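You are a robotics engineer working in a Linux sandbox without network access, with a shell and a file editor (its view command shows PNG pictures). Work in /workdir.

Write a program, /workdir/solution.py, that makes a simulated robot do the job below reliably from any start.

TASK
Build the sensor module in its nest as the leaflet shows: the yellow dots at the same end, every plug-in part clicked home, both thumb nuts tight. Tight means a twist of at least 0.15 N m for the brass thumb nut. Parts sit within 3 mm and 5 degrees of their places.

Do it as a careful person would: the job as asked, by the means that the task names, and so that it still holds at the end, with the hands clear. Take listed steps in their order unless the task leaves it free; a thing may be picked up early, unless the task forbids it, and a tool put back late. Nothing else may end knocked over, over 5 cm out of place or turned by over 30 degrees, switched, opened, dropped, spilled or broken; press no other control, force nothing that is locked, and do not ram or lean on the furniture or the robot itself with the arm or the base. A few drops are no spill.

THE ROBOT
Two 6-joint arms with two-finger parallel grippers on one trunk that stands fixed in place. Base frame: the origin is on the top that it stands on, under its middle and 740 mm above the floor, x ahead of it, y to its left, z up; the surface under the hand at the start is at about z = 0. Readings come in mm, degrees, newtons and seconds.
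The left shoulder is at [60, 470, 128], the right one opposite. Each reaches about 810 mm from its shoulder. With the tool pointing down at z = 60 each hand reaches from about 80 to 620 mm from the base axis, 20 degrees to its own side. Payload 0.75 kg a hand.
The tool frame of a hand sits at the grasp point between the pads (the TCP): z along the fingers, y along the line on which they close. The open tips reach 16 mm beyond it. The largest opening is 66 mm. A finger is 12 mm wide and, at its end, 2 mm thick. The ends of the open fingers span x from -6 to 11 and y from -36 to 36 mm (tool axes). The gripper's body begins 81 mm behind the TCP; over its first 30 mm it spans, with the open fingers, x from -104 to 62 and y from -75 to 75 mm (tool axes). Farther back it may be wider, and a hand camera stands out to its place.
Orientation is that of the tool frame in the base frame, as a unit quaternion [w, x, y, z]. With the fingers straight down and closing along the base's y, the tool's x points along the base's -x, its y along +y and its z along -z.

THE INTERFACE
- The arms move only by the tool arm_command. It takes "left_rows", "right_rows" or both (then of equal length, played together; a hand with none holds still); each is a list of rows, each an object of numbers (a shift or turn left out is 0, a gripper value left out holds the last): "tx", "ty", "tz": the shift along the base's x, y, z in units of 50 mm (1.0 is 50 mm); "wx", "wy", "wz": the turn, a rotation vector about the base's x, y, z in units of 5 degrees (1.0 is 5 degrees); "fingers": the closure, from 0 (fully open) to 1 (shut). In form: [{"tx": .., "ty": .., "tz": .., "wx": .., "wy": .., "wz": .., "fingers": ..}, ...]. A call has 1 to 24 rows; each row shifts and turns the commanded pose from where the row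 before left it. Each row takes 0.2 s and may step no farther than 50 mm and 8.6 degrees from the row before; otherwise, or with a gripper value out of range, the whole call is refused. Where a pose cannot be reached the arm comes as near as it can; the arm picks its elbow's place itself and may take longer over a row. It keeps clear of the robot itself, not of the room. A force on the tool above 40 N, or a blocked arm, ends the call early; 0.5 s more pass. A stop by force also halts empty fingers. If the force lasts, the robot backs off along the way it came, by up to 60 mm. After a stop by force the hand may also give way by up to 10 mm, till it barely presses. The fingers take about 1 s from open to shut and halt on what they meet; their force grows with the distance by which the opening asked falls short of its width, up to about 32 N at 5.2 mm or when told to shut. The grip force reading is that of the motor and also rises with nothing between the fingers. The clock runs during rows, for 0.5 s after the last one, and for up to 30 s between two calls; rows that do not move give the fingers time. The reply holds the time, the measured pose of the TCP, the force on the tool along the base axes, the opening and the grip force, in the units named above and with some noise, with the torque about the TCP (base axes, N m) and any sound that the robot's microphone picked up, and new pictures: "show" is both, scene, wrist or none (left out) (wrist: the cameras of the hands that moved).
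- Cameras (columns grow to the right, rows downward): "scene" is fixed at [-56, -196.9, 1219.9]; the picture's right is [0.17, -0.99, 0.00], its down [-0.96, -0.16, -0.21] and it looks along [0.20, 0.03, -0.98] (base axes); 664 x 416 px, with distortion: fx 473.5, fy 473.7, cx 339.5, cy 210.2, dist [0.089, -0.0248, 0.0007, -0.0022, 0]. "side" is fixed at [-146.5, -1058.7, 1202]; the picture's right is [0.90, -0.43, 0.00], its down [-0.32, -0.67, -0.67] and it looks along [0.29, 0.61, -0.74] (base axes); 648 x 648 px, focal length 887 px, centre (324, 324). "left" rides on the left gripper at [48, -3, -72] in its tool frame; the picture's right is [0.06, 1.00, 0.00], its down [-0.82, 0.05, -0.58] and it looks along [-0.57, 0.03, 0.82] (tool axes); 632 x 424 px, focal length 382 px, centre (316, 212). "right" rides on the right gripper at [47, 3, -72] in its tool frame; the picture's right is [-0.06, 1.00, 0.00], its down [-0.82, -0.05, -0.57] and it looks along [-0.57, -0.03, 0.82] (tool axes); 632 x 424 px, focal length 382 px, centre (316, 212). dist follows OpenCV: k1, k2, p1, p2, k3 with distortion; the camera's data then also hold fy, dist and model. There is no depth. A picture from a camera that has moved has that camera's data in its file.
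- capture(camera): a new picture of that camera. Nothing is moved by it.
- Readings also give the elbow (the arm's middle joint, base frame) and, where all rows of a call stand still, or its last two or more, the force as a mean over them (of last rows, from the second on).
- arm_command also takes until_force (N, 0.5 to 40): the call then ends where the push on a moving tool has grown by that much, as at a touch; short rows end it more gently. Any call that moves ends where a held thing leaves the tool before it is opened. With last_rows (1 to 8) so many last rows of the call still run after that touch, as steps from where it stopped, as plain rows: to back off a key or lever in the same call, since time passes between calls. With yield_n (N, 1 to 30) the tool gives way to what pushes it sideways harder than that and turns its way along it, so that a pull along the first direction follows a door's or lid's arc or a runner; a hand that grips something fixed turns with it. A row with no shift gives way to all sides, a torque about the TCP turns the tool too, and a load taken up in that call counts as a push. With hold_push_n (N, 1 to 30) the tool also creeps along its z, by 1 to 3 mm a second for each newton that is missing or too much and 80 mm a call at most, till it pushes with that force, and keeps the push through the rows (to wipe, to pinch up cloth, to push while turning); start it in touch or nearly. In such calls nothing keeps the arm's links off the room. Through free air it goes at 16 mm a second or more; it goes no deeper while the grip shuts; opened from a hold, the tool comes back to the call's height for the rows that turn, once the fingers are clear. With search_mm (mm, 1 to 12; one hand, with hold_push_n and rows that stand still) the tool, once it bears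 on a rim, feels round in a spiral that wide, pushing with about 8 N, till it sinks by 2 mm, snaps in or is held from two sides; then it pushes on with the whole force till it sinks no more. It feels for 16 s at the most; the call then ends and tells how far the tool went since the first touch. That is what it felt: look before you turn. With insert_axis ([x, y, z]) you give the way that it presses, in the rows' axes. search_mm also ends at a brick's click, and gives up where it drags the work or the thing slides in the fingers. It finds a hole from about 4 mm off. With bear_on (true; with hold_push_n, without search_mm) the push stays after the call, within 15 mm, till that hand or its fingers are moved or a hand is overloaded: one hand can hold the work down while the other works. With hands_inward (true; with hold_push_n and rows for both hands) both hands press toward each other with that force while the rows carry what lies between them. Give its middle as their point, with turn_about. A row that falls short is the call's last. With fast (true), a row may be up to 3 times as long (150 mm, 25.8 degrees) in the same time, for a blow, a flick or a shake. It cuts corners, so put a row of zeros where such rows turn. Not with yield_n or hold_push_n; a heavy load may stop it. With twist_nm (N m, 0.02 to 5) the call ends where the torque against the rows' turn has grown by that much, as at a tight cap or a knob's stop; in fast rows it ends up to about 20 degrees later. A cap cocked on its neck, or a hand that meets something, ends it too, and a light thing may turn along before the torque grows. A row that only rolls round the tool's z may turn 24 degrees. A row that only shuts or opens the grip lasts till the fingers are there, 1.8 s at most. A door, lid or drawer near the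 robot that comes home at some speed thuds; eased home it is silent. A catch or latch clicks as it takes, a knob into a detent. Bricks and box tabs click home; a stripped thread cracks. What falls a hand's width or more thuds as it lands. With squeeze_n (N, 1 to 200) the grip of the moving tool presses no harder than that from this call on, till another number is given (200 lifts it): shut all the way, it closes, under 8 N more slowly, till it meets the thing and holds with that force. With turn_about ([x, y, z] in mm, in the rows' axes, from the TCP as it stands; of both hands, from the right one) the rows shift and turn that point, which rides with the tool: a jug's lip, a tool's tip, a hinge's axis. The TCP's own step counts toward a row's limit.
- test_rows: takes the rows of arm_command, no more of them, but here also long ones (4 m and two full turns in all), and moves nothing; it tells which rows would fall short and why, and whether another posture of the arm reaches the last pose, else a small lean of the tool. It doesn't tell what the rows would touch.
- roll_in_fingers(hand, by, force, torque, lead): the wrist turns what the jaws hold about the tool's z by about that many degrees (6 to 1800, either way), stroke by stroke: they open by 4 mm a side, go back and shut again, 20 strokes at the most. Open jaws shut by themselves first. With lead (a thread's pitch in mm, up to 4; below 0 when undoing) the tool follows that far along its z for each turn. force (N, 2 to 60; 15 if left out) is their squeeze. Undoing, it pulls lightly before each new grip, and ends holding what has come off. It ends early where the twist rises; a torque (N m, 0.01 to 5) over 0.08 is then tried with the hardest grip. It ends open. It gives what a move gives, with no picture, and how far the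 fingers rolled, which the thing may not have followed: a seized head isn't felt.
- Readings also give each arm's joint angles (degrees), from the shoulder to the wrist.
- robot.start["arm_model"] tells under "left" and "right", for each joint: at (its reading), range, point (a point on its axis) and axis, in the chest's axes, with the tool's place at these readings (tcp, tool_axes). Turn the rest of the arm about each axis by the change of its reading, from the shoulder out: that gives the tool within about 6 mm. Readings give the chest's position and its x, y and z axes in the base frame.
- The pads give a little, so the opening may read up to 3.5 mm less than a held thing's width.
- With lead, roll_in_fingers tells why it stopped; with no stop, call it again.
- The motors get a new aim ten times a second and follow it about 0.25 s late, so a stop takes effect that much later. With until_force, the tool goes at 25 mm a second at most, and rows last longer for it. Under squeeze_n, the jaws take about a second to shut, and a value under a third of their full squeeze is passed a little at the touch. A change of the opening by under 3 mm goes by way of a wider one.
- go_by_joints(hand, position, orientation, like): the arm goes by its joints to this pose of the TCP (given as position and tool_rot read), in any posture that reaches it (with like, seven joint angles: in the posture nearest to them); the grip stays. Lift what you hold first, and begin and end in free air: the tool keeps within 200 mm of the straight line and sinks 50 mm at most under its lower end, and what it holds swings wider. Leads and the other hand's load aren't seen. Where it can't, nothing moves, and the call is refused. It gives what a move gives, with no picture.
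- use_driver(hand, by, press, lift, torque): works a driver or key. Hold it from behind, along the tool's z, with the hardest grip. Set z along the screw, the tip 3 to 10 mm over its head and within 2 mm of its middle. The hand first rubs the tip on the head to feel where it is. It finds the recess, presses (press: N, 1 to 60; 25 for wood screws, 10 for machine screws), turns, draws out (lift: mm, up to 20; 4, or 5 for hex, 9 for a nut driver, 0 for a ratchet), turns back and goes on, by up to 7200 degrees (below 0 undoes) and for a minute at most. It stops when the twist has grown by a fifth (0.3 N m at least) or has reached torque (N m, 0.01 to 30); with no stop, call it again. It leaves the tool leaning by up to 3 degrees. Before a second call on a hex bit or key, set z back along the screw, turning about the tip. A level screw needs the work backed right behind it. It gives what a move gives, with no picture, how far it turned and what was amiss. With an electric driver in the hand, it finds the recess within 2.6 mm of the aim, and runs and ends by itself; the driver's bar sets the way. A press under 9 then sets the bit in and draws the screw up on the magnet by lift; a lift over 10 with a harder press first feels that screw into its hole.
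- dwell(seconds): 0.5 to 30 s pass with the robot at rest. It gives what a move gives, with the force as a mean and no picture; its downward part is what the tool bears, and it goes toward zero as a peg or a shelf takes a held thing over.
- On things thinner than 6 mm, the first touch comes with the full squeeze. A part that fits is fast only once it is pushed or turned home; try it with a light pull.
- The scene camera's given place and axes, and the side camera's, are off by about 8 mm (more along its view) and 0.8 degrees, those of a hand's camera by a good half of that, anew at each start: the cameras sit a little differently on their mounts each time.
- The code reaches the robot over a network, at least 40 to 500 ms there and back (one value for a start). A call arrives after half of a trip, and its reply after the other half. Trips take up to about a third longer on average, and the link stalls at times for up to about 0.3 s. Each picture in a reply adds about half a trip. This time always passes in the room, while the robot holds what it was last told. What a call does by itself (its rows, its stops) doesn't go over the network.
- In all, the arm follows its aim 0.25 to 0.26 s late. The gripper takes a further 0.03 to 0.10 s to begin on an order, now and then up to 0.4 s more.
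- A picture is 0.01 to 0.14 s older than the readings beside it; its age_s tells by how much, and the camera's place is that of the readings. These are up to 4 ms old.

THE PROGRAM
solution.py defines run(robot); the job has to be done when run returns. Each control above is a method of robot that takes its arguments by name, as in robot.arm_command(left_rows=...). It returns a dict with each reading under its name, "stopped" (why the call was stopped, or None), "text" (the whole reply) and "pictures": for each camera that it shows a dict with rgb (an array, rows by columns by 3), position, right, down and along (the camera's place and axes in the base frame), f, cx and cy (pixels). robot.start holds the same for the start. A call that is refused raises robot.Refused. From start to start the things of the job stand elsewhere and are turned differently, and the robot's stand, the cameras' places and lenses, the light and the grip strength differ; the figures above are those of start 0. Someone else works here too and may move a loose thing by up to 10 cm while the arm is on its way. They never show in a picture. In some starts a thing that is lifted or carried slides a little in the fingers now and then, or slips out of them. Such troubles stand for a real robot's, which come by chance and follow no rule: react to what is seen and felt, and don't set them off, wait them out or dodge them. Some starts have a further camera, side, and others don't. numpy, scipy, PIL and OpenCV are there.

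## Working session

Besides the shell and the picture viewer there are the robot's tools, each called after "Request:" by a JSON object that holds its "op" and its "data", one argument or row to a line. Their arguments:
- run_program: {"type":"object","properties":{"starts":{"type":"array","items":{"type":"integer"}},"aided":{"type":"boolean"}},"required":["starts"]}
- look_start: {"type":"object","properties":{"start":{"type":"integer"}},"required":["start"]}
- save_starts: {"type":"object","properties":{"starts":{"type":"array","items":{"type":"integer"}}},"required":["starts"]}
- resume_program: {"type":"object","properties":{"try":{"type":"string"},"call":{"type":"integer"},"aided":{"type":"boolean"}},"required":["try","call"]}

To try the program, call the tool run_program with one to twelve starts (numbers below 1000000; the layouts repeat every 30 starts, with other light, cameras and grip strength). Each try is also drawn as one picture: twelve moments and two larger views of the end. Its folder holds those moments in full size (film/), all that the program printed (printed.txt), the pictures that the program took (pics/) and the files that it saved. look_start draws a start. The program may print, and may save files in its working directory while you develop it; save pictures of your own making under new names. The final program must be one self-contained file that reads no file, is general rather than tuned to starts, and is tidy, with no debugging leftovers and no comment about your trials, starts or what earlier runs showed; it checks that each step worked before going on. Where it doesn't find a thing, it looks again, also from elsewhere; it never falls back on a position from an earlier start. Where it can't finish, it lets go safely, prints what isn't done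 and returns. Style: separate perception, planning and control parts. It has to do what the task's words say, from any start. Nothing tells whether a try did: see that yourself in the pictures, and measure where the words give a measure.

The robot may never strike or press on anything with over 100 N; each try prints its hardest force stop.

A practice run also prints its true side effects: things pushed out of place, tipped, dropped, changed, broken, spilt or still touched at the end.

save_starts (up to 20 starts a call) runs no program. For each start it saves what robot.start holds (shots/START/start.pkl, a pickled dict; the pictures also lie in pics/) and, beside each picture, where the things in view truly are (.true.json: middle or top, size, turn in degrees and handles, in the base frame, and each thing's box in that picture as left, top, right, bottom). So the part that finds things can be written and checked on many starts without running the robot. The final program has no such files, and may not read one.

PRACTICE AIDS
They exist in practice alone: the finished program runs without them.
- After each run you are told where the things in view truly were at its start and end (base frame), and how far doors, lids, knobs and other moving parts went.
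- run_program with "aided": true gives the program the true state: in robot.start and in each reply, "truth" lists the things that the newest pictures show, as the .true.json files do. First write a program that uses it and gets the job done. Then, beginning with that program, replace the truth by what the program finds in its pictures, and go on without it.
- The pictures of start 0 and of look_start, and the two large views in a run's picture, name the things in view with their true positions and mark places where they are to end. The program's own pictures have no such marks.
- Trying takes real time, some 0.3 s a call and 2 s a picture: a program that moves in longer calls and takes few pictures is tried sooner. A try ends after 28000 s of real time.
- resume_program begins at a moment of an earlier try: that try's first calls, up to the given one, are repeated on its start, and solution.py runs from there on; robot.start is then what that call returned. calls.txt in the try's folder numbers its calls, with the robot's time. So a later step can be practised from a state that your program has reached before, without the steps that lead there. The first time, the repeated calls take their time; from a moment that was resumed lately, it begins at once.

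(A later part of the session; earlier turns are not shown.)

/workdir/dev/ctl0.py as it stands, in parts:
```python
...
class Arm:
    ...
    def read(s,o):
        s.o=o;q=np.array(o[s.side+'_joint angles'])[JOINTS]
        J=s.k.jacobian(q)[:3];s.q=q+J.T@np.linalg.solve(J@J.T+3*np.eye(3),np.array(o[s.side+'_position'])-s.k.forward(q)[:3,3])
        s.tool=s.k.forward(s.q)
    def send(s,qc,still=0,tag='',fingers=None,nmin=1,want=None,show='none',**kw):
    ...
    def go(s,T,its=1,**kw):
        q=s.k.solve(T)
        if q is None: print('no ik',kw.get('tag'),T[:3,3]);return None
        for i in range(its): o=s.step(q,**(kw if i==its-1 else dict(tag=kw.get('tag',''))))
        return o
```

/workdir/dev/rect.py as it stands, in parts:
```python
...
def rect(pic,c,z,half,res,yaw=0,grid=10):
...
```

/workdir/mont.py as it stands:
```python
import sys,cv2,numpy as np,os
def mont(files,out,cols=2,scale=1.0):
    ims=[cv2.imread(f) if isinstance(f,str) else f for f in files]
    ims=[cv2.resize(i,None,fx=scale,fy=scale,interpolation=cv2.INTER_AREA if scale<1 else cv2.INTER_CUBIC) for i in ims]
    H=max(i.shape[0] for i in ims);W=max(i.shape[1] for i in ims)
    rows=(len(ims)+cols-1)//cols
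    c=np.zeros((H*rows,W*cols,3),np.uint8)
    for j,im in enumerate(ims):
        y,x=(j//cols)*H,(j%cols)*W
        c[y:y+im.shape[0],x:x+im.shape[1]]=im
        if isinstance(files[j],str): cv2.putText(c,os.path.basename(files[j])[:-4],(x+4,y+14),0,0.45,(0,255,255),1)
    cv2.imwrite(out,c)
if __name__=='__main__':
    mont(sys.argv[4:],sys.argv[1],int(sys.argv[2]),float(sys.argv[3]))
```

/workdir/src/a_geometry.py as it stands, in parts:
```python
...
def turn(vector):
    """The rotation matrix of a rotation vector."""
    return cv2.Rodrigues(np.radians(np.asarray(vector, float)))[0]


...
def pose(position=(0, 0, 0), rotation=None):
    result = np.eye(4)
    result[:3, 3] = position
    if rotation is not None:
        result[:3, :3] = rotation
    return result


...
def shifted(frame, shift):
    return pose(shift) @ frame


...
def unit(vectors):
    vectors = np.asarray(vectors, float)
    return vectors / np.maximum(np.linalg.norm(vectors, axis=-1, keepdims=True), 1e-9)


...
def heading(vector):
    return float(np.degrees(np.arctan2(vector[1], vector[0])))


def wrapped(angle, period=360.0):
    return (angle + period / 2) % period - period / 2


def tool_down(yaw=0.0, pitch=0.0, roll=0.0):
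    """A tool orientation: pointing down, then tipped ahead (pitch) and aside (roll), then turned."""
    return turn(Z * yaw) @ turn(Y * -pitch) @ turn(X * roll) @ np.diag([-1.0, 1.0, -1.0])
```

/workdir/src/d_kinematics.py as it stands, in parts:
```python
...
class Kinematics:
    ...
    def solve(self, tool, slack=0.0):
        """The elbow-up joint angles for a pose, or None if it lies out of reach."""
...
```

Request:
{"op": "run_program", "data": {
  "starts": [5]
}}

```text
start 5: the program ran to its end; ended at 87 s after 66 calls; force stops 0; side effects: none; picture: runs/008_start5/film.png
truly, at the start (base frame, mm): circuit board middle [100.0, -292.0, 14.0], turned -161.0 degrees; clear cover middle [480.0, -366.0, 28.0], turned -175.0 degrees; spacer middle [432.0, 390.0, 6.0], turned -93.0 degrees; spacer middle [80.0, 226.0, 7.0], turned -130.0 degrees; spacer middle [384.0, -65.0, 7.0], turned -112.0 degrees; spacer middle [253.0, 492.0, 7.0], turned 59.0 degrees; terminal plug middle [382.0, 470.0, 7.0], turned 101.0 degrees; blade fuse middle [210.0, 486.0, 5.0], turned 5.0 degrees; blade fuse middle [469.0, 52.0, 5.0], turned -33.0 degrees; relay middle [310.0, 471.0, 7.0], turned 65.0 degrees; red sensor card middle [240.0, 255.0, 25.0], turned -90.0 degrees; blue sensor card middle [300.0, 405.0, 25.0], turned -90.0 degrees; yellow sensor card middle [240.0, 355.0, 25.0], turned -90.0 degrees; terminal plug middle [300.0, 305.0, 21.0], turned -90.0 degrees; brass thumb nut middle [477.0, 342.0, 8.0], turned 101.0 degrees; brass thumb nut middle [575.0, 223.0, 8.0], turned -47.0 degrees
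truly, at the end (base frame, mm): circuit board middle [100.0, -292.0, 14.0], turned -161.0 degrees; clear cover middle [480.0, -366.0, 28.0], turned -175.0 degrees; spacer middle [432.0, 390.0, 6.0], turned -93.0 degrees; spacer middle [80.0, 226.0, 7.0], turned -130.0 degrees; spacer middle [384.0, -65.0, 7.0], turned -112.0 degrees; spacer middle [253.0, 492.0, 7.0], turned 59.0 degrees; terminal plug middle [382.0, 470.0, 7.0], turned 101.0 degrees; blade fuse middle [210.0, 486.0, 5.0], turned 5.0 degrees; blade fuse middle [469.0, 52.0, 5.0], turned -33.0 degrees; relay middle [310.0, 471.0, 7.0], turned 65.0 degrees; red sensor card middle [240.0, 255.0, 25.0], turned -90.0 degrees; blue sensor card middle [300.0, 405.0, 25.0], turned -90.0 degrees; yellow sensor card middle [240.0, 355.0, 25.0], turned -90.0 degrees; terminal plug middle [300.0, 305.0, 21.0], turned -90.0 degrees; brass thumb nut middle [477.0, 342.0, 8.0], turned 101.0 degrees; brass thumb nut middle [575.0, 223.0, 8.0], turned -47.0 degrees
, 7.0]
down [ 0.58  0.3   0.75 -0.09 -0.04  0.13] [0.9, -0.8, 7.5]
down [ 0.69 -0.19 -0.02 -0.03  0.02  0.09] [1.1, -0.9, 6.2]
play 10 [-0.02 -0.28 -1.59  0.07 -0.02 -0.1 ] [ 0.02  0.15  0.04 -0.01 -0.13 -0.11]
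play 10 [-0.55  0.38 -0.77  0.25  0.28  0.13] [-0.    0.12 -0.1   0.08  0.31  0.19]
play 10 [-0.03  0.18 -0.77  0.01  0.11  0.05] [-0.04  0.02  0.11  0.1  -0.08 -0.01]
play 10 [ 0.09  0.38 -0.97  0.11 -0.05 -0.02] [ 0.    0.02  0.13 -0.09 -0.07 -0.01]
play 3 [-0.43  0.32  0.25  0.02 -0.22  0.07] [ 0.12 -0.17  0.23 -0.27 -0.17  0.21]
play 3 [ 0.38  0.43  0.65 -0.22  0.05 -0.07] [-0.13 -0.17  0.22  0.25 -0.17 -0.29]
play 3 [ 0.78  0.42  0.55 -0.24 -0.1  -0.16] [-0.13 -0.17  0.24  0.15 -0.26 -0.39]
play 3 [-0.52  0.21  2.95  0.   -0.05 -0.13] [ 0.04 -0.18 -0.27 -0.06  0.44  0.01]
play 1 [ 0.08 -0.24  0.26 -0.11  0.    0.05] [-0.01 -0.02  0.02  0.05 -0.1   0.02]
play 1 [-0.7   0.74 -0.34  0.2   0.17 -0.03] [ 0.01 -0.02  0.05  0.05  0.23  0.02]
play 1 [ 0.07 -0.24  0.37  0.01  0.01  0.4 ] [ 0.05  0.   -0.07 -0.16 -0.    0.52]
play 1 [-0.21 -0.66 -0.84 -0.18 -0.01  0.39] [ 0.08 -0.02  0.25 -0.05 -0.47  0.42]
play 1 [ 0.51 -0.84  1.53 -0.33  0.02 -0.09] [-0.08 -0.02 -0.18  0.24 -0.05 -0.23]
play 1 [ 0.69  0.17  0.54 -0.07 -0.17 -0.08] [-0.05 -0.07  0.02 -0.08 -0.07 -0.13]
play 1 [-0.89 -0.05 -0.09  0.03 -0.07 -0.14] [ 0.1  -0.06  0.1  -0.06 -0.05 -0.03]
play 1 [-0.8   0.16  0.12  0.09  0.17  0.17] [ 0.06 -0.03  0.    0.03  0.14  0.27]
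uni3 [ 3.19 -0.19  9.14 -1.02 -0.55  0.4 ] [-0.26 -0.76 -0.26 -0.08 -0.16  0.14]
uni3 [ 0.51 -0.57 -1.06  0.27  0.32  0.03] [-0.08  0.44 -0.58  0.14  0.53  0.04]
uni3 [ 1.68 -0.64  0.26 -0.23 -0.38  0.19] [-0.03 -0.    0.01 -0.27 -0.41  0.14]
uni1 [-4.26 -0.78  0.01  0.12  0.14 -0.42] [ 0.41 -0.08  0.1   0.07  0.15  0.01]
uni1 [ 0.33  0.04 -0.37 -0.05 -0.11 -0.04] [-0.01 -0.02  0.11 -0.04 -0.17 -0.09]
uni1 [ 0.24 -0.06  0.41 -0.05  0.06 -0.19] [-0.08  0.03 -0.12  0.17  0.13 -0.29]
uni1 [-0.32  0.83 -0.98 -0.06 -0.    0.19] [ 0.01 -0.21  0.55  0.   -0.43  0.12]
uni1 [ 0.51 -0.28 -0.29 -0.06 -0.01  0.08] [-0.04  0.06 -0.03  0.02 -0.1   0.02]
uni1 [ 0.13 -0.46  0.72  0.21 -0.08 -0.25] [ 0.04  0.2  -0.52 -0.16  0.5  -0.08]
dwell [ 0.33 -0.19 -0.18  0.32 -0.04 -0.22]
dwell [ 0.5  -0.15 -0.58  0.3   0.05 -0.15]
dwell [ 0.6   0.04 -1.18  0.32  0.05 -0.12]
down [ 0.1  -0.17 -0.77  0.09  0.19  0.03] [1.6, -3.9, 6.1]
down [ 0.1   0.41 -0.66  0.06  0.24  0.24] [1.9, -4.1, 5.8]
down [-0.01  0.73 -0.47  0.02  0.22  0.24] [1.2, -4.2, 5.8]
```

```bash
cd /workdir; cat runs/008_start5/printed.txt | sed 's/  */ /g'
```

```text
play 10 [ 0.5 -0.93 -2.62 0.01 -0.08 -0.34] [ 0.06 0.31 0.16 -0.08 -0.52 -0.24]
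play 10 [ 0.19 -0.33 0.87 -0.1 -0.17 -0.12] [ 0.05 -0.1 -0.06 -0.08 -0.03 -0.04]
play 10 [ 0.02 0.06 1.36 -0.07 -0.01 0.3 ] [-0.02 -0.12 -0.13 0.03 0.2 0.26]
play 10 [ 0.11 0.4 0.88 -0.03 0.04 0.26] [-0.08 -0.09 -0.07 0.05 0.16 0.16]
play 3 [-0.63 0.27 -0.19 0.35 0.1 -0.05] [ 0.13 0.12 -0.1 -0.13 0.33 0.12]
play 3 [ 0.09 0.87 -0.22 0.28 0.07 -0.07] [-0.04 0.06 -0.03 -0.11 0.24 -0.08]
play 3 [ 0.28 0.17 -0.32 -0.03 0.18 -0.07] [-0.15 0.07 -0.03 0.18 0.03 -0.28]
play 3 [-0.32 -0.43 -0.29 -0.06 0.05 0. ] [ 0.04 0.03 0.02 0.08 -0.07 0.02]
play 1 [ 0.26 0.36 0.17 0.01 -0. 0.01] [-0.07 -0.03 -0. -0.01 0.04 -0.05]
play 1 [ 0.37 -0.43 -0.04 -0.15 -0.22 0.07] [ 0.05 -0.05 0.07 -0.1 -0.27 0.15]
play 1 [ 0.77 -0.13 0.05 -0.16 -0.22 0.06] [-0.04 -0.06 0.07 -0.09 -0.26 0.05]
play 1 [-0.36 0.34 0.17 0.05 0.11 0.09] [-0.02 -0.03 -0. 0.06 0.14 0.05]
play 1 [-0.23 0.34 0.39 0.07 0.11 -0.17] [-0.03 -0.02 -0.05 0.05 0.19 -0.23]
play 1 [-0.13 0.22 0.29 0.02 0.07 -0.17] [-0.03 -0.03 -0.03 0.05 0.11 -0.23]
play 1 [-0.22 0.32 0.19 0.05 0.09 -0.18] [-0.03 -0.03 -0.01 0.05 0.12 -0.23]
play 1 [ 0.1 -0.28 0.28 0.07 -0.31 0.37] [ 0.2 -0.04 -0.01 -0.33 -0.07 0.67]
uni3 [-1.41 -0.99 2.56 -0.47 -0.05 -0.49] [ 0.14 -0.42 -0.02 0.27 0.02 -0.43]
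uni3 [-0.52 -0.42 0.26 -0.07 -0.22 0.12] [ 0.2 -0.13 0.1 -0.15 -0.16 0.37]
uni3 [ 0.51 0.39 -0.04 -0.06 0.03 -0.16] [-0.15 -0.02 0.03 0.08 -0.04 -0.33]
uni1 [ 0.36 0.12 0.25 0.1 -0.02 0.01] [-0.02 0.05 -0.1 -0.08 0.12 0.01]
uni1 [-0.04 -0.12 -0.39 0.17 0.12 0.09] [ 0.03 0.16 -0.12 -0.01 0.16 0.11]
uni1 [ 0.38 -0.4 1.1 -0.13 -0.08 -0.16] [-0.02 -0.06 -0.15 0.02 0.05 -0.19]
uni1 [-0.69 0.2 -0.67 -0.17 0.03 0.17] [ 0.01 -0.14 0.29 0.12 -0.27 0.15]
uni1 [ 0.48 -0.08 0.46 0.05 -0.08 -0.27] [-0.01 0.03 -0.12 -0.09 0.08 -0.25]
uni1 [-0.34 0.22 -0.32 -0.03 0.1 0.11] [-0.03 -0.03 0.09 0.1 -0.03 0.05]
dwell [-0.21 0.7 -0.95 0.01 0.15 0.19]
dwell [-0.21 0.93 -1.35 0.1 0.11 0.13]
dwell [-0.2 1.2 -1.74 0.12 0.11 0.15]
down [ 0.4 0.4 -0.25 -0.06 -0.02 0.13] [1.7, -1.9, 7.0]
down [ 0.58 0.3 0.75 -0.09 -0.04 0.13] [0.9, -0.8, 7.5]
down [ 0.69 -0.19 -0.02 -0.03 0.02 0.09] [1.1, -0.9, 6.2]
play 10 [-0.02 -0.28 -1.59 0.07 -0.02 -0.1 ] [ 0.02 0.15 0.04 -0.01 -0.13 -0.11]
play 10 [-0.55 0.38 -0.77 0.25 0.28 0.13] [-0. 0.12 -0.1 0.08 0.31 0.19]
play 10 [-0.03 0.18 -0.77 0.01 0.11 0.05] [-0.04 0.02 0.11 0.1 -0.08 -0.01]
play 10 [ 0.09 0.38 -0.97 0.11 -0.05 -0.02] [ 0. 0.02 0.13 -0.09 -0.07 -0.01]
play 3 [-0.43 0.32 0.25 0.02 -0.22 0.07] [ 0.12 -0.17 0.23 -0.27 -0.17 0.21]
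play 3 [ 0.38 0.43 0.65 -0.22 0.05 -0.07] [-0.13 -0.17 0.22 0.25 -0.17 -0.29]
play 3 [ 0.78 0.42 0.55 -0.24 -0.1 -0.16] [-0.13 -0.17 0.24 0.15 -0.26 -0.39]
play 3 [-0.52 0.21 2.95 0. -0.05 -0.13] [ 0.04 -0.18 -0.27 -0.06 0.44 0.01]
play 1 [ 0.08 -0.24 0.26 -0.11 0. 0.05] [-0.01 -0.02 0.02 0.05 -0.1 0.02]
play 1 [-0.7 0.74 -0.34 0.2 0.17 -0.03] [ 0.01 -0.02 0.05 0.05 0.23 0.02]
play 1 [ 0.07 -0.24 0.37 0.01 0.01 0.4 ] [ 0.05 0. -0.07 -0.16 -0. 0.52]
play 1 [-0.21 -0.66 -0.84 -0.18 -0.01 0.39] [ 0.08 -0.02 0.25 -0.05 -0.47 0.42]
play 1 [ 0.51 -0.84 1.53 -0.33 0.02 -0.09] [-0.08 -0.02 -0.18 0.24 -0.05 -0.23]
play 1 [ 0.69 0.17 0.54 -0.07 -0.17 -0.08] [-0.05 -0.07 0.02 -0.08 -0.07 -0.13]
play 1 [-0.89 -0.05 -0.09 0.03 -0.07 -0.14] [ 0.1 -0.06 0.1 -0.06 -0.05 -0.03]
play 1 [-0.8 0.16 0.12 0.09 0.17 0.17] [ 0.06 -0.03 0. 0.03 0.14 0.27]
uni3 [ 3.19 -0.19 9.14 -1.02 -0.55 0.4 ] [-0.26 -0.76 -0.26 -0.08 -0.16 0.14]
uni3 [ 0.51 -0.57 -1.06 0.27 0.32 0.03] [-0.08 0.44 -0.58 0.14 0.53 0.04]
uni3 [ 1.68 -0.64 0.26 -0.23 -0.38 0.19] [-0.03 -0. 0.01 -0.27 -0.41 0.14]
uni1 [-4.26 -0.78 0.01 0.12 0.14 -0.42] [ 0.41 -0.08 0.1 0.07 0.15 0.01]
uni1 [ 0.33 0.04 -0.37 -0.05 -0.11 -0.04] [-0.01 -0.02 0.11 -0.04 -0.17 -0.09]
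uni1 [ 0.24 -0.06 0.41 -0.05 0.06 -0.19] [-0.08 0.03 -0.12 0.17 0.13 -0.29]
uni1 [-0.32 0.83 -0.98 -0.06 -0. 0.19] [ 0.01 -0.21 0.55 0. -0.43 0.12]
uni1 [ 0.51 -0.28 -0.29 -0.06 -0.01 0.08] [-0.04 0.06 -0.03 0.02 -0.1 0.02]
uni1 [ 0.13 -0.46 0.72 0.21 -0.08 -0.25] [ 0.04 0.2 -0.52 -0.16 0.5 -0.08]
dwell [ 0.33 -0.19 -0.18 0.32 -0.04 -0.22]
dwell [ 0.5 -0.15 -0.58 0.3 0.05 -0.15]
dwell [ 0.6 0.04 -1.18 0.32 0.05 -0.12]
down [ 0.1 -0.17 -0.77 0.09 0.19 0.03] [1.6, -3.9, 6.1]
down [ 0.1 0.41 -0.66 0.06 0.24 0.24] [1.9, -4.1, 5.8]
down [-0.01 0.73 -0.47 0.02 0.22 0.24] [1.2, -4.2, 5.8]
```

```bash
cd /workdir
cat > dev/exp_data.py <<'E'
CAM={'left':(np.array([48,-3,-72.]),np.array([-.57,.03,.82])),'right':(np.array([47,3,-72.]),np.array([-.57,-.03,.82]))}
def look(A,target,dist,yaw,pitch,roll=0,low=55,**kw):
    R=tool_down(yaw,pitch,roll);c,a=CAM[A.side]
    # aim a little below the picture's middle, between the finger tips
    a=unit(a+np.array([.1,0,.07]))
    T=pose(np.array(target)-R@(c+a*dist),R)
    if T[2,3]<low: print('low',target,dist,yaw,pitch,T[2,3]);return
    q=A.k.solve(T)
    if q is None: print('noik',target,dist,yaw,pitch);return
    if abs(q-A.q).max()>25:
        up=A.k.solve(shifted(A.tool,[0,0,50]));up2=A.k.solve(shifted(T,[0,0,50]))
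        if up is not None and A.tool[2,3]<130: A.send(up+A.bias)
        if up2 is not None and T[2,3]<130: A.send(up2+A.bias)
    A.send(q+A.bias+np.sign(q-A.q)*A.half,show='wrist',**kw)
def run(robot):
    log=[]
    L=Arm(robot,'left',log);R=Arm(robot,'right',log)
    for A in (L,R): A.half=np.array([.12,.75,.33,.1,.14,.08])
    th={}
    for t in robot.start['truth']: th.setdefault(t['name'],[]).append(t)
    b=th['circuit board'][0];c=th['clear cover'][0];red=np.array(th['red sensor card'][0]['centre'])
    nest=red+[20,-250,0]
    for name in ('terminal plug','relay','blade fuse','brass thumb nut','spacer'):
        for t in th[name][:2]:
            p=t['centre']
            if p[1]<0: continue
            y0=heading(np.array(p)-L.k.shoulder)
            for d,y,pi in [(150,0,-25),(165,-60,5),(165,60,5)]: look(L,p,d,y0+y,pi,tag=name,low=58)
    for t,d,y,p in [([60,75,-10],300,0,-25),([30,75,-10],190,0,-20),([0,50,0],175,-60,5),([0,50,0],175,-100,5),([0,0,0],175,-90,10)]:
        look(L,red+t,d,y,p,tag='tray',low=75)
    for t,d,y,p in [([0,110,0],190,0,-20),([0,110,0],180,-90,0),([0,40,0],260,-90,-5),([0,110,0],190,-135,10),([0,60,0],260,-45,-10),([0,100,0],200,0,20)]:
        look(L,nest+t,d,y,p,tag='nest',low=75)
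    L.go(pose([300,400,200],tool_down()))
    for t,d,y,p in [([0,-110,0],190,0,-20),([0,-110,0],180,90,0),([0,-40,0],260,90,-5),([0,-110,0],190,135,10),([0,-60,0],260,45,-10),([0,-100,0],200,0,20)]:
        look(R,nest+t,d,y,p,tag='nest',low=75)
    p=np.array(b['centre']);e=turn(Z*b['yaw'])[:,0];y0=wrapped(b['yaw']+90-60,180)+60
    for t,d,y,pi in [(0,230,0,-25),(50,150,0,-25),(-50,150,0,-25),(0,200,0,5),(40,170,-50,0),(-40,170,50,0),(0,200,-80,0),(0,200,80,0)]:
        look(R,p+t*e,d,y0+y,pi,tag='board')
    p=np.array(c['centre']);e=turn(Z*c['yaw'])[:,0];y0=wrapped(c['yaw']+90-20,180)+20
    for t,d,y,pi in [(0,330,0,-15),(120,200,0,-20),(-120,200,0,-20),(110,220,0,10),(-110,220,0,10),(-100,240,-70,0),(100,240,70,0),(-100,240,70,0)]:
        look(R,p+t*e,d,y0+y,pi,tag='cover',low=100)
    pickle.dump((robot.start,log),open('log.pkl','wb'))
E
cat src/a_geometry.py src/d_kinematics.py dev/ctl0.py dev/exp_data.py > solution.py
```

```text
(no output)
```

Request:
{"op": "run_program", "data": {
  "starts": [7,25],
  "aided": true
}}

```text
start 7: the program ran to its end; ended at 221 s after 127 calls; force stops 0; side effects: none; picture: runs/009_start7/film.png
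truly, at the start (base frame, mm): circuit board middle [107.0, -205.0, 5.0], turned 100.0 degrees; clear cover middle [348.0, -303.0, 28.0], turned -91.0 degrees; spacer middle [158.0, 641.0, 7.0], turned -118.0 degrees; spacer middle [95.0, 346.0, 7.0], turned -66.0 degrees; spacer middle [231.0, 583.0, 7.0], turned -100.0 degrees; spacer middle [294.0, 564.0, 7.0], turned -123.0 degrees; terminal plug middle [366.0, 439.0, 20.0], turned -88.0 degrees; blade fuse middle [405.0, 242.0, 5.0], turned -43.0 degrees; blade fuse middle [390.0, 42.0, 5.0], turned 5.0 degrees; relay middle [150.0, 202.0, 16.0], turned -10.0 degrees; red sensor card middle [240.0, 355.0, 25.0], turned -90.0 degrees; blue sensor card middle [300.0, 505.0, 25.0], turned -90.0 degrees; yellow sensor card middle [240.0, 455.0, 25.0], turned -90.0 degrees; terminal plug middle [165.0, 278.0, 12.0], turned 29.0 degrees; brass thumb nut middle [396.0, 475.0, 16.0], turned -90.0 degrees; brass thumb nut middle [440.0, 420.0, 12.0], turned -84.0 degrees
truly, at the end (base frame, mm): circuit board middle [107.0, -205.0, 5.0], turned 100.0 degrees; clear cover middle [348.0, -303.0, 28.0], turned -91.0 degrees; spacer middle [158.0, 641.0, 7.0], turned -118.0 degrees; spacer middle [95.0, 346.0, 7.0], turned -66.0 degrees; spacer middle [231.0, 583.0, 7.0], turned -100.0 degrees; spacer middle [294.0, 564.0, 7.0], turned -123.0 degrees; terminal plug middle [366.0, 439.0, 20.0], turned -88.0 degrees; blade fuse middle [405.0, 242.0, 5.0], turned -43.0 degrees; blade fuse middle [390.0, 42.0, 5.0], turned 5.0 degrees; relay middle [150.0, 202.0, 16.0], turned -10.0 degrees; red sensor card middle [240.0, 355.0, 25.0], turned -90.0 degrees; blue sensor card middle [300.0, 505.0, 25.0], turned -90.0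 degrees; yellow sensor card middle [240.0, 455.0, 25.0], turned -90.0 degrees; terminal plug middle [166.0, 374.0, 12.0], turned 28.0 degrees; brass thumb nut middle [396.0, 475.0, 16.0], turned -90.0 degrees; brass thumb nut middle [440.0, 420.0, 12.0], turned -84.0 degrees
noik [390.0, 42.0, 5.0] 150 -52.3667692581699 -25
noik [158.0, 641.0, 7.0] 165 0.18300322255813484 5
noik [158.0, 641.0, 7.0] 165 120.18300322255814 5
noik [95.0, 346.0, 7.0] 165 -134.23785223602744 5
noik [95.0, 346.0, 7.0] 165 -14.23785223602745 5
noik [240. 405.  25.] 175 -60 5

start 25: the program ran to its end; ended at 207 s after 119 calls; force stops 0; side effects: none; picture: runs/009_start25/film.png
truly, at the start (base frame, mm): circuit board middle [148.0, -274.0, 5.0], turned -68.0 degrees; clear cover middle [502.0, -398.0, 28.0], turned 157.0 degrees; spacer middle [480.0, 446.0, 7.0], turned -148.0 degrees; spacer middle [358.0, -28.0, 7.0], turned -24.0 degrees; spacer middle [411.0, 417.0, 15.0], turned -82.0 degrees; spacer middle [283.0, 375.0, 15.0], turned 163.0 degrees; terminal plug middle [339.0, 347.0, 15.0], turned -8.0 degrees; blade fuse middle [135.0, 65.0, 5.0], turned -5.0 degrees; blade fuse middle [399.0, -124.0, 5.0], turned 58.0 degrees; relay middle [314.0, 485.0, 14.0], turned -179.0 degrees; red sensor card middle [248.0, 250.0, 25.0], turned -88.0 degrees; blue sensor card middle [301.0, 402.0, 25.0], turned -88.0 degrees; yellow sensor card middle [244.0, 350.0, 25.0], turned -88.0 degrees; terminal plug middle [257.0, 191.0, 7.0], turned -107.0 degrees; brass thumb nut middle [513.0, 208.0, 8.0], turned -105.0 degrees; brass thumb nut middle [456.0, 162.0, 8.0], turned -115.0 degrees
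truly, at the end (base frame, mm): circuit board middle [148.0, -274.0, 5.0], turned -68.0 degrees; clear cover middle [502.0, -398.0, 28.0], turned 157.0 degrees; spacer middle [480.0, 446.0, 7.0], turned -148.0 degrees; spacer middle [358.0, -28.0, 7.0], turned -24.0 degrees; spacer middle [406.0, 415.0, 15.0], turned -84.0 degrees; spacer middle [283.0, 375.0, 15.0], turned 163.0 degrees; terminal plug middle [339.0, 347.0, 15.0], turned -8.0 degrees; blade fuse middle [135.0, 65.0, 5.0], turned -5.0 degrees; blade fuse middle [399.0, -124.0, 5.0], turned 58.0 degrees; relay middle [314.0, 485.0, 14.0], turned -179.0 degrees; red sensor card middle [248.0, 250.0, 25.0], turned -88.0 degrees; blue sensor card middle [301.0, 402.0, 25.0], turned -88.0 degrees; yellow sensor card middle [244.0, 350.0, 25.0], turned -88.0 degrees; terminal plug middle [257.0, 191.0, 7.0], turned -107.0 degrees; brass thumb nut middle [513.0, 208.0, 8.0], turned -105.0 degrees; brass thumb nut middle [456.0, 162.0, 8.0], turned -115.0 degrees
t_position: [290.1, -16.4, 221.0]
right_tool_rot: [-0.003, -0.002, 1.0, -0.01]
right_contact_force: [-4.1, -10.3, -4.7]
right_moment: [-0.32, 0.12, 0.0]
right_width: 66.1
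right_grip_force: 0.1
right_joint angles: [63.2, 36.2, 0.0, 37.2, -0.2, 107.8, 62.9]
right_elbow: [161.0, -269.0, 335.1]
left joints allow a turn about the tool's z of: [180.0, -160.0]
chest position: [-0.1, -0.1, 128.2]
chest axes: [[1.0, 0.0, 0.0], [0.0, 1.0, 0.0], [0.0, 0.0, 1.0]]
noik [513.0, 208.0, 8.0] 150 -30.04364776402633 -25
noik [456.0, 162.0, 8.0] 150 -37.8749836510982 -25
REACH nest clock: 123.5
left_position: [278.3, 120.6, 112.1]
left_tool_rot: [-0.066, 0.665, 0.742, 0.048]
left_contact_force: [-7.5, 35.6, -13.3]
left_moment: [-1.04, 0.02, 0.17]
left_width: 66.1
left_grip_force: 0.1
left_joint angles: [59.4, 19.1, 0.0, 87.0, -3.0, 82.8, -23.7]
left_elbow: [138.1, 337.1, 391.9]
left hand out of reach, approached as far as the arm can: row 2 (row 2: the arm would meet the other arm; short by 13.0 mm and 1.0 degrees)
right_position: [298.1, -24.8, 230.6]
right_tool_rot: [0.005, 0.006, 1.0, -0.011]
right_contact_force: [0.1, -14.6, 8.8]
right_moment: [0.44, 0.04, 0.19]
right_width: 63.3
right_grip_force: 0.0
right_joint angles: [62.2, 35.3, 0.0, 36.9, -1.0, 108.6, 62.6]
right_elbow: [163.1, -274.0, 338.2]
left joints allow a turn about the tool's z of: [150.0, -200.0]
chest position: [-0.1, -0.1, 128.2]
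chest axes: [[1.0, 0.0, 0.0], [0.0, 1.0, 0.0], [0.0, 0.0, 1.0]]
REACH nest clock: 130.9
left_position: [256.1, 107.1, 109.5]
left_tool_rot: [-0.092, 0.489, 0.868, 0.0]
left_contact_force: [-6.8, 14.0, -3.6]
left_moment: [-0.36, -0.17, 0.06]
left_width: 66.1
left_grip_force: 0.0
left_joint angles: [59.1, 19.5, 0.0, 87.0, 5.3, 82.8, -0.8]
left_elbow: [139.9, 336.2, 391.0]
left hand out of reach, approached as far as the arm can: row 9 (row 9: the arm would meet the other arm; short by 3.0 mm and 2.0 degrees)
right_position: [289.9, -16.6, 226.8]
right_tool_rot: [0.001, -0.001, 1.0, -0.003]
right_contact_force: [-2.2, -6.4, -1.4]
right_moment: [-0.23, 0.03, 0.01]
right_width: 66.1
right_grip_force: 0.0
right_joint angles: [63.2, 35.7, 0.0, 36.9, -0.3, 107.7, 63.0]
right_elbow: [160.9, -270.9, 337.2]
left joints allow a turn about the tool's z of: [170.0, -170.0]
chest position: [-0.1, -0.1, 128.2]
chest axes: [[1.0, 0.0, 0.0], [0.0, 1.0, 0.0], [0.0, 0.0, 1.0]]
noik [ 612.46058241 -444.88773542   28.        ] 200 67.0 -20
noik [ 594.05048535 -437.07311285   28.        ] 240 137.0 0
```

```bash
cd /workdir; python3 -c "
import pickle,cv2,numpy as np,sys
from mont import mont
for d in ('009_start7','009_start25'):
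  st,log=pickle.load(open(f'runs/{d}/log.pkl','rb'))
  G={}
  for n,e in enumerate(log):
    if e['tag']: G.setdefault(e['tag'],[]).append(n)
  print(d,G); print(open(f'runs/{d}/printed.txt').read()[:600])
"
```

```text
009_start7 {'terminal plug': [1, 4, 7, 10, 13, 16], 'relay': [19, 22, 25], 'blade fuse': [28, 31, 34, 37, 40], 'brass thumb nut': [43, 46, 49, 52, 55, 58], 'spacer': [61, 64], 'tray': [66, 68, 71, 72], 'nest': [75, 77, 78, 80, 82, 84, 87, 90, 92, 94, 96, 98], 'board': [100, 101, 102, 105, 108, 111, 114, 117], 'cover': [119, 120, 121, 122, 123, 124, 125, 126]}
noik [390.0, 42.0, 5.0] 150 -52.3667692581699 -25
noik [158.0, 641.0, 7.0] 165 0.18300322255813484 5
noik [158.0, 641.0, 7.0] 165 120.18300322255814 5
noik [95.0, 346.0, 7.0] 165 -134.23785223602744 5
noik [95.0, 346.0, 7.0] 165 -14.23785223602745 5
noik [240. 405.  25.] 175 -60 5

009_start25 {'terminal plug': [1, 4, 7, 10, 13, 16], 'relay': [19, 22, 25], 'blade fuse': [28, 30, 33], 'brass thumb nut': [36, 39, 42, 45], 'spacer': [48, 51, 54], 'tray': [56, 57, 60, 63, 64], 'nest': [67, 70, 72, 75, 77, 80, 83, 85, 86, 88, 90, 92], 'board': [94, 95, 96, 99, 102, 105, 108, 111], 'cover': [113, 114, 115, 116, 117, 118]}
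REACH  clock: 50.8
left_position: [237.7, 132.3, 143.7]
left_tool_rot: [-0.118, 0.378, 0.911, 0.115]
left_contact_force: [-3.4, 24.1, -3.5]
left_moment: [-1.31, 0.17, 0.85]
left_width: 66.1
left_grip_force: 0.0
left_joint angles: [62.9, 18.7, 0.0, 82.9, -1.3, 97.4, 17.8]
left_elbow: [129.8, 333.9, 393.1]
left hand out of reach, approached as far as the arm can: row 15 (row 15: the arm would meet the other arm; short by 25.0 mm and 7.0 degrees)
right_position: [290.0, -17.4, 220.5]
right_tool_rot: [-0.004, 0.0, 1.0, -0.013]
right_contact_force: [-3.8, -10.2, -2.2]
right_moment: [0.49, -0.13, 0.
```

```bash
cd /workdir
cat > dev/data.py <<'E'
import pickle,numpy as np
_c={}
def load(d):
    if d not in _c: _c[d]=pickle.load(open(f'/workdir/runs/{d}/log.pkl','rb'))
    return _c[d]
def pic(d,n):
    e=load(d)[1][n];return e['o']['pictures'][e['side']]
def tagged(d,tag): return [n for n,e in enumerate(load(d)[1]) if e['tag']==tag]
E
python3 -c "
import sys;sys.path.insert(0,'dev')
from data import *;from rect import *;from mont import mont
a,b='009_start7','009_start25'
L=[(a,1),(a,4),(a,7),(b,1),(b,7),(b,10),(a,19),(a,22),(a,25),(b,19),(b,22),(a,28),(a,31),(a,34),(b,30),(a,43),(a,46),(a,52),(a,55),(a,61)]
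mont([pic(d,n)['rgb'][::-1,::-1,::-1][150:350,206:426] for d,n in L],'pics/a.png',5,1.45)
mont([rect(pic(a,100),[107,-205],5,[35,105],.14,10),rect(pic(b,94),[148,-274],5,[35,105],.14,22)],'pics/b.png',1,1)
"
```

```text
(no output)
```

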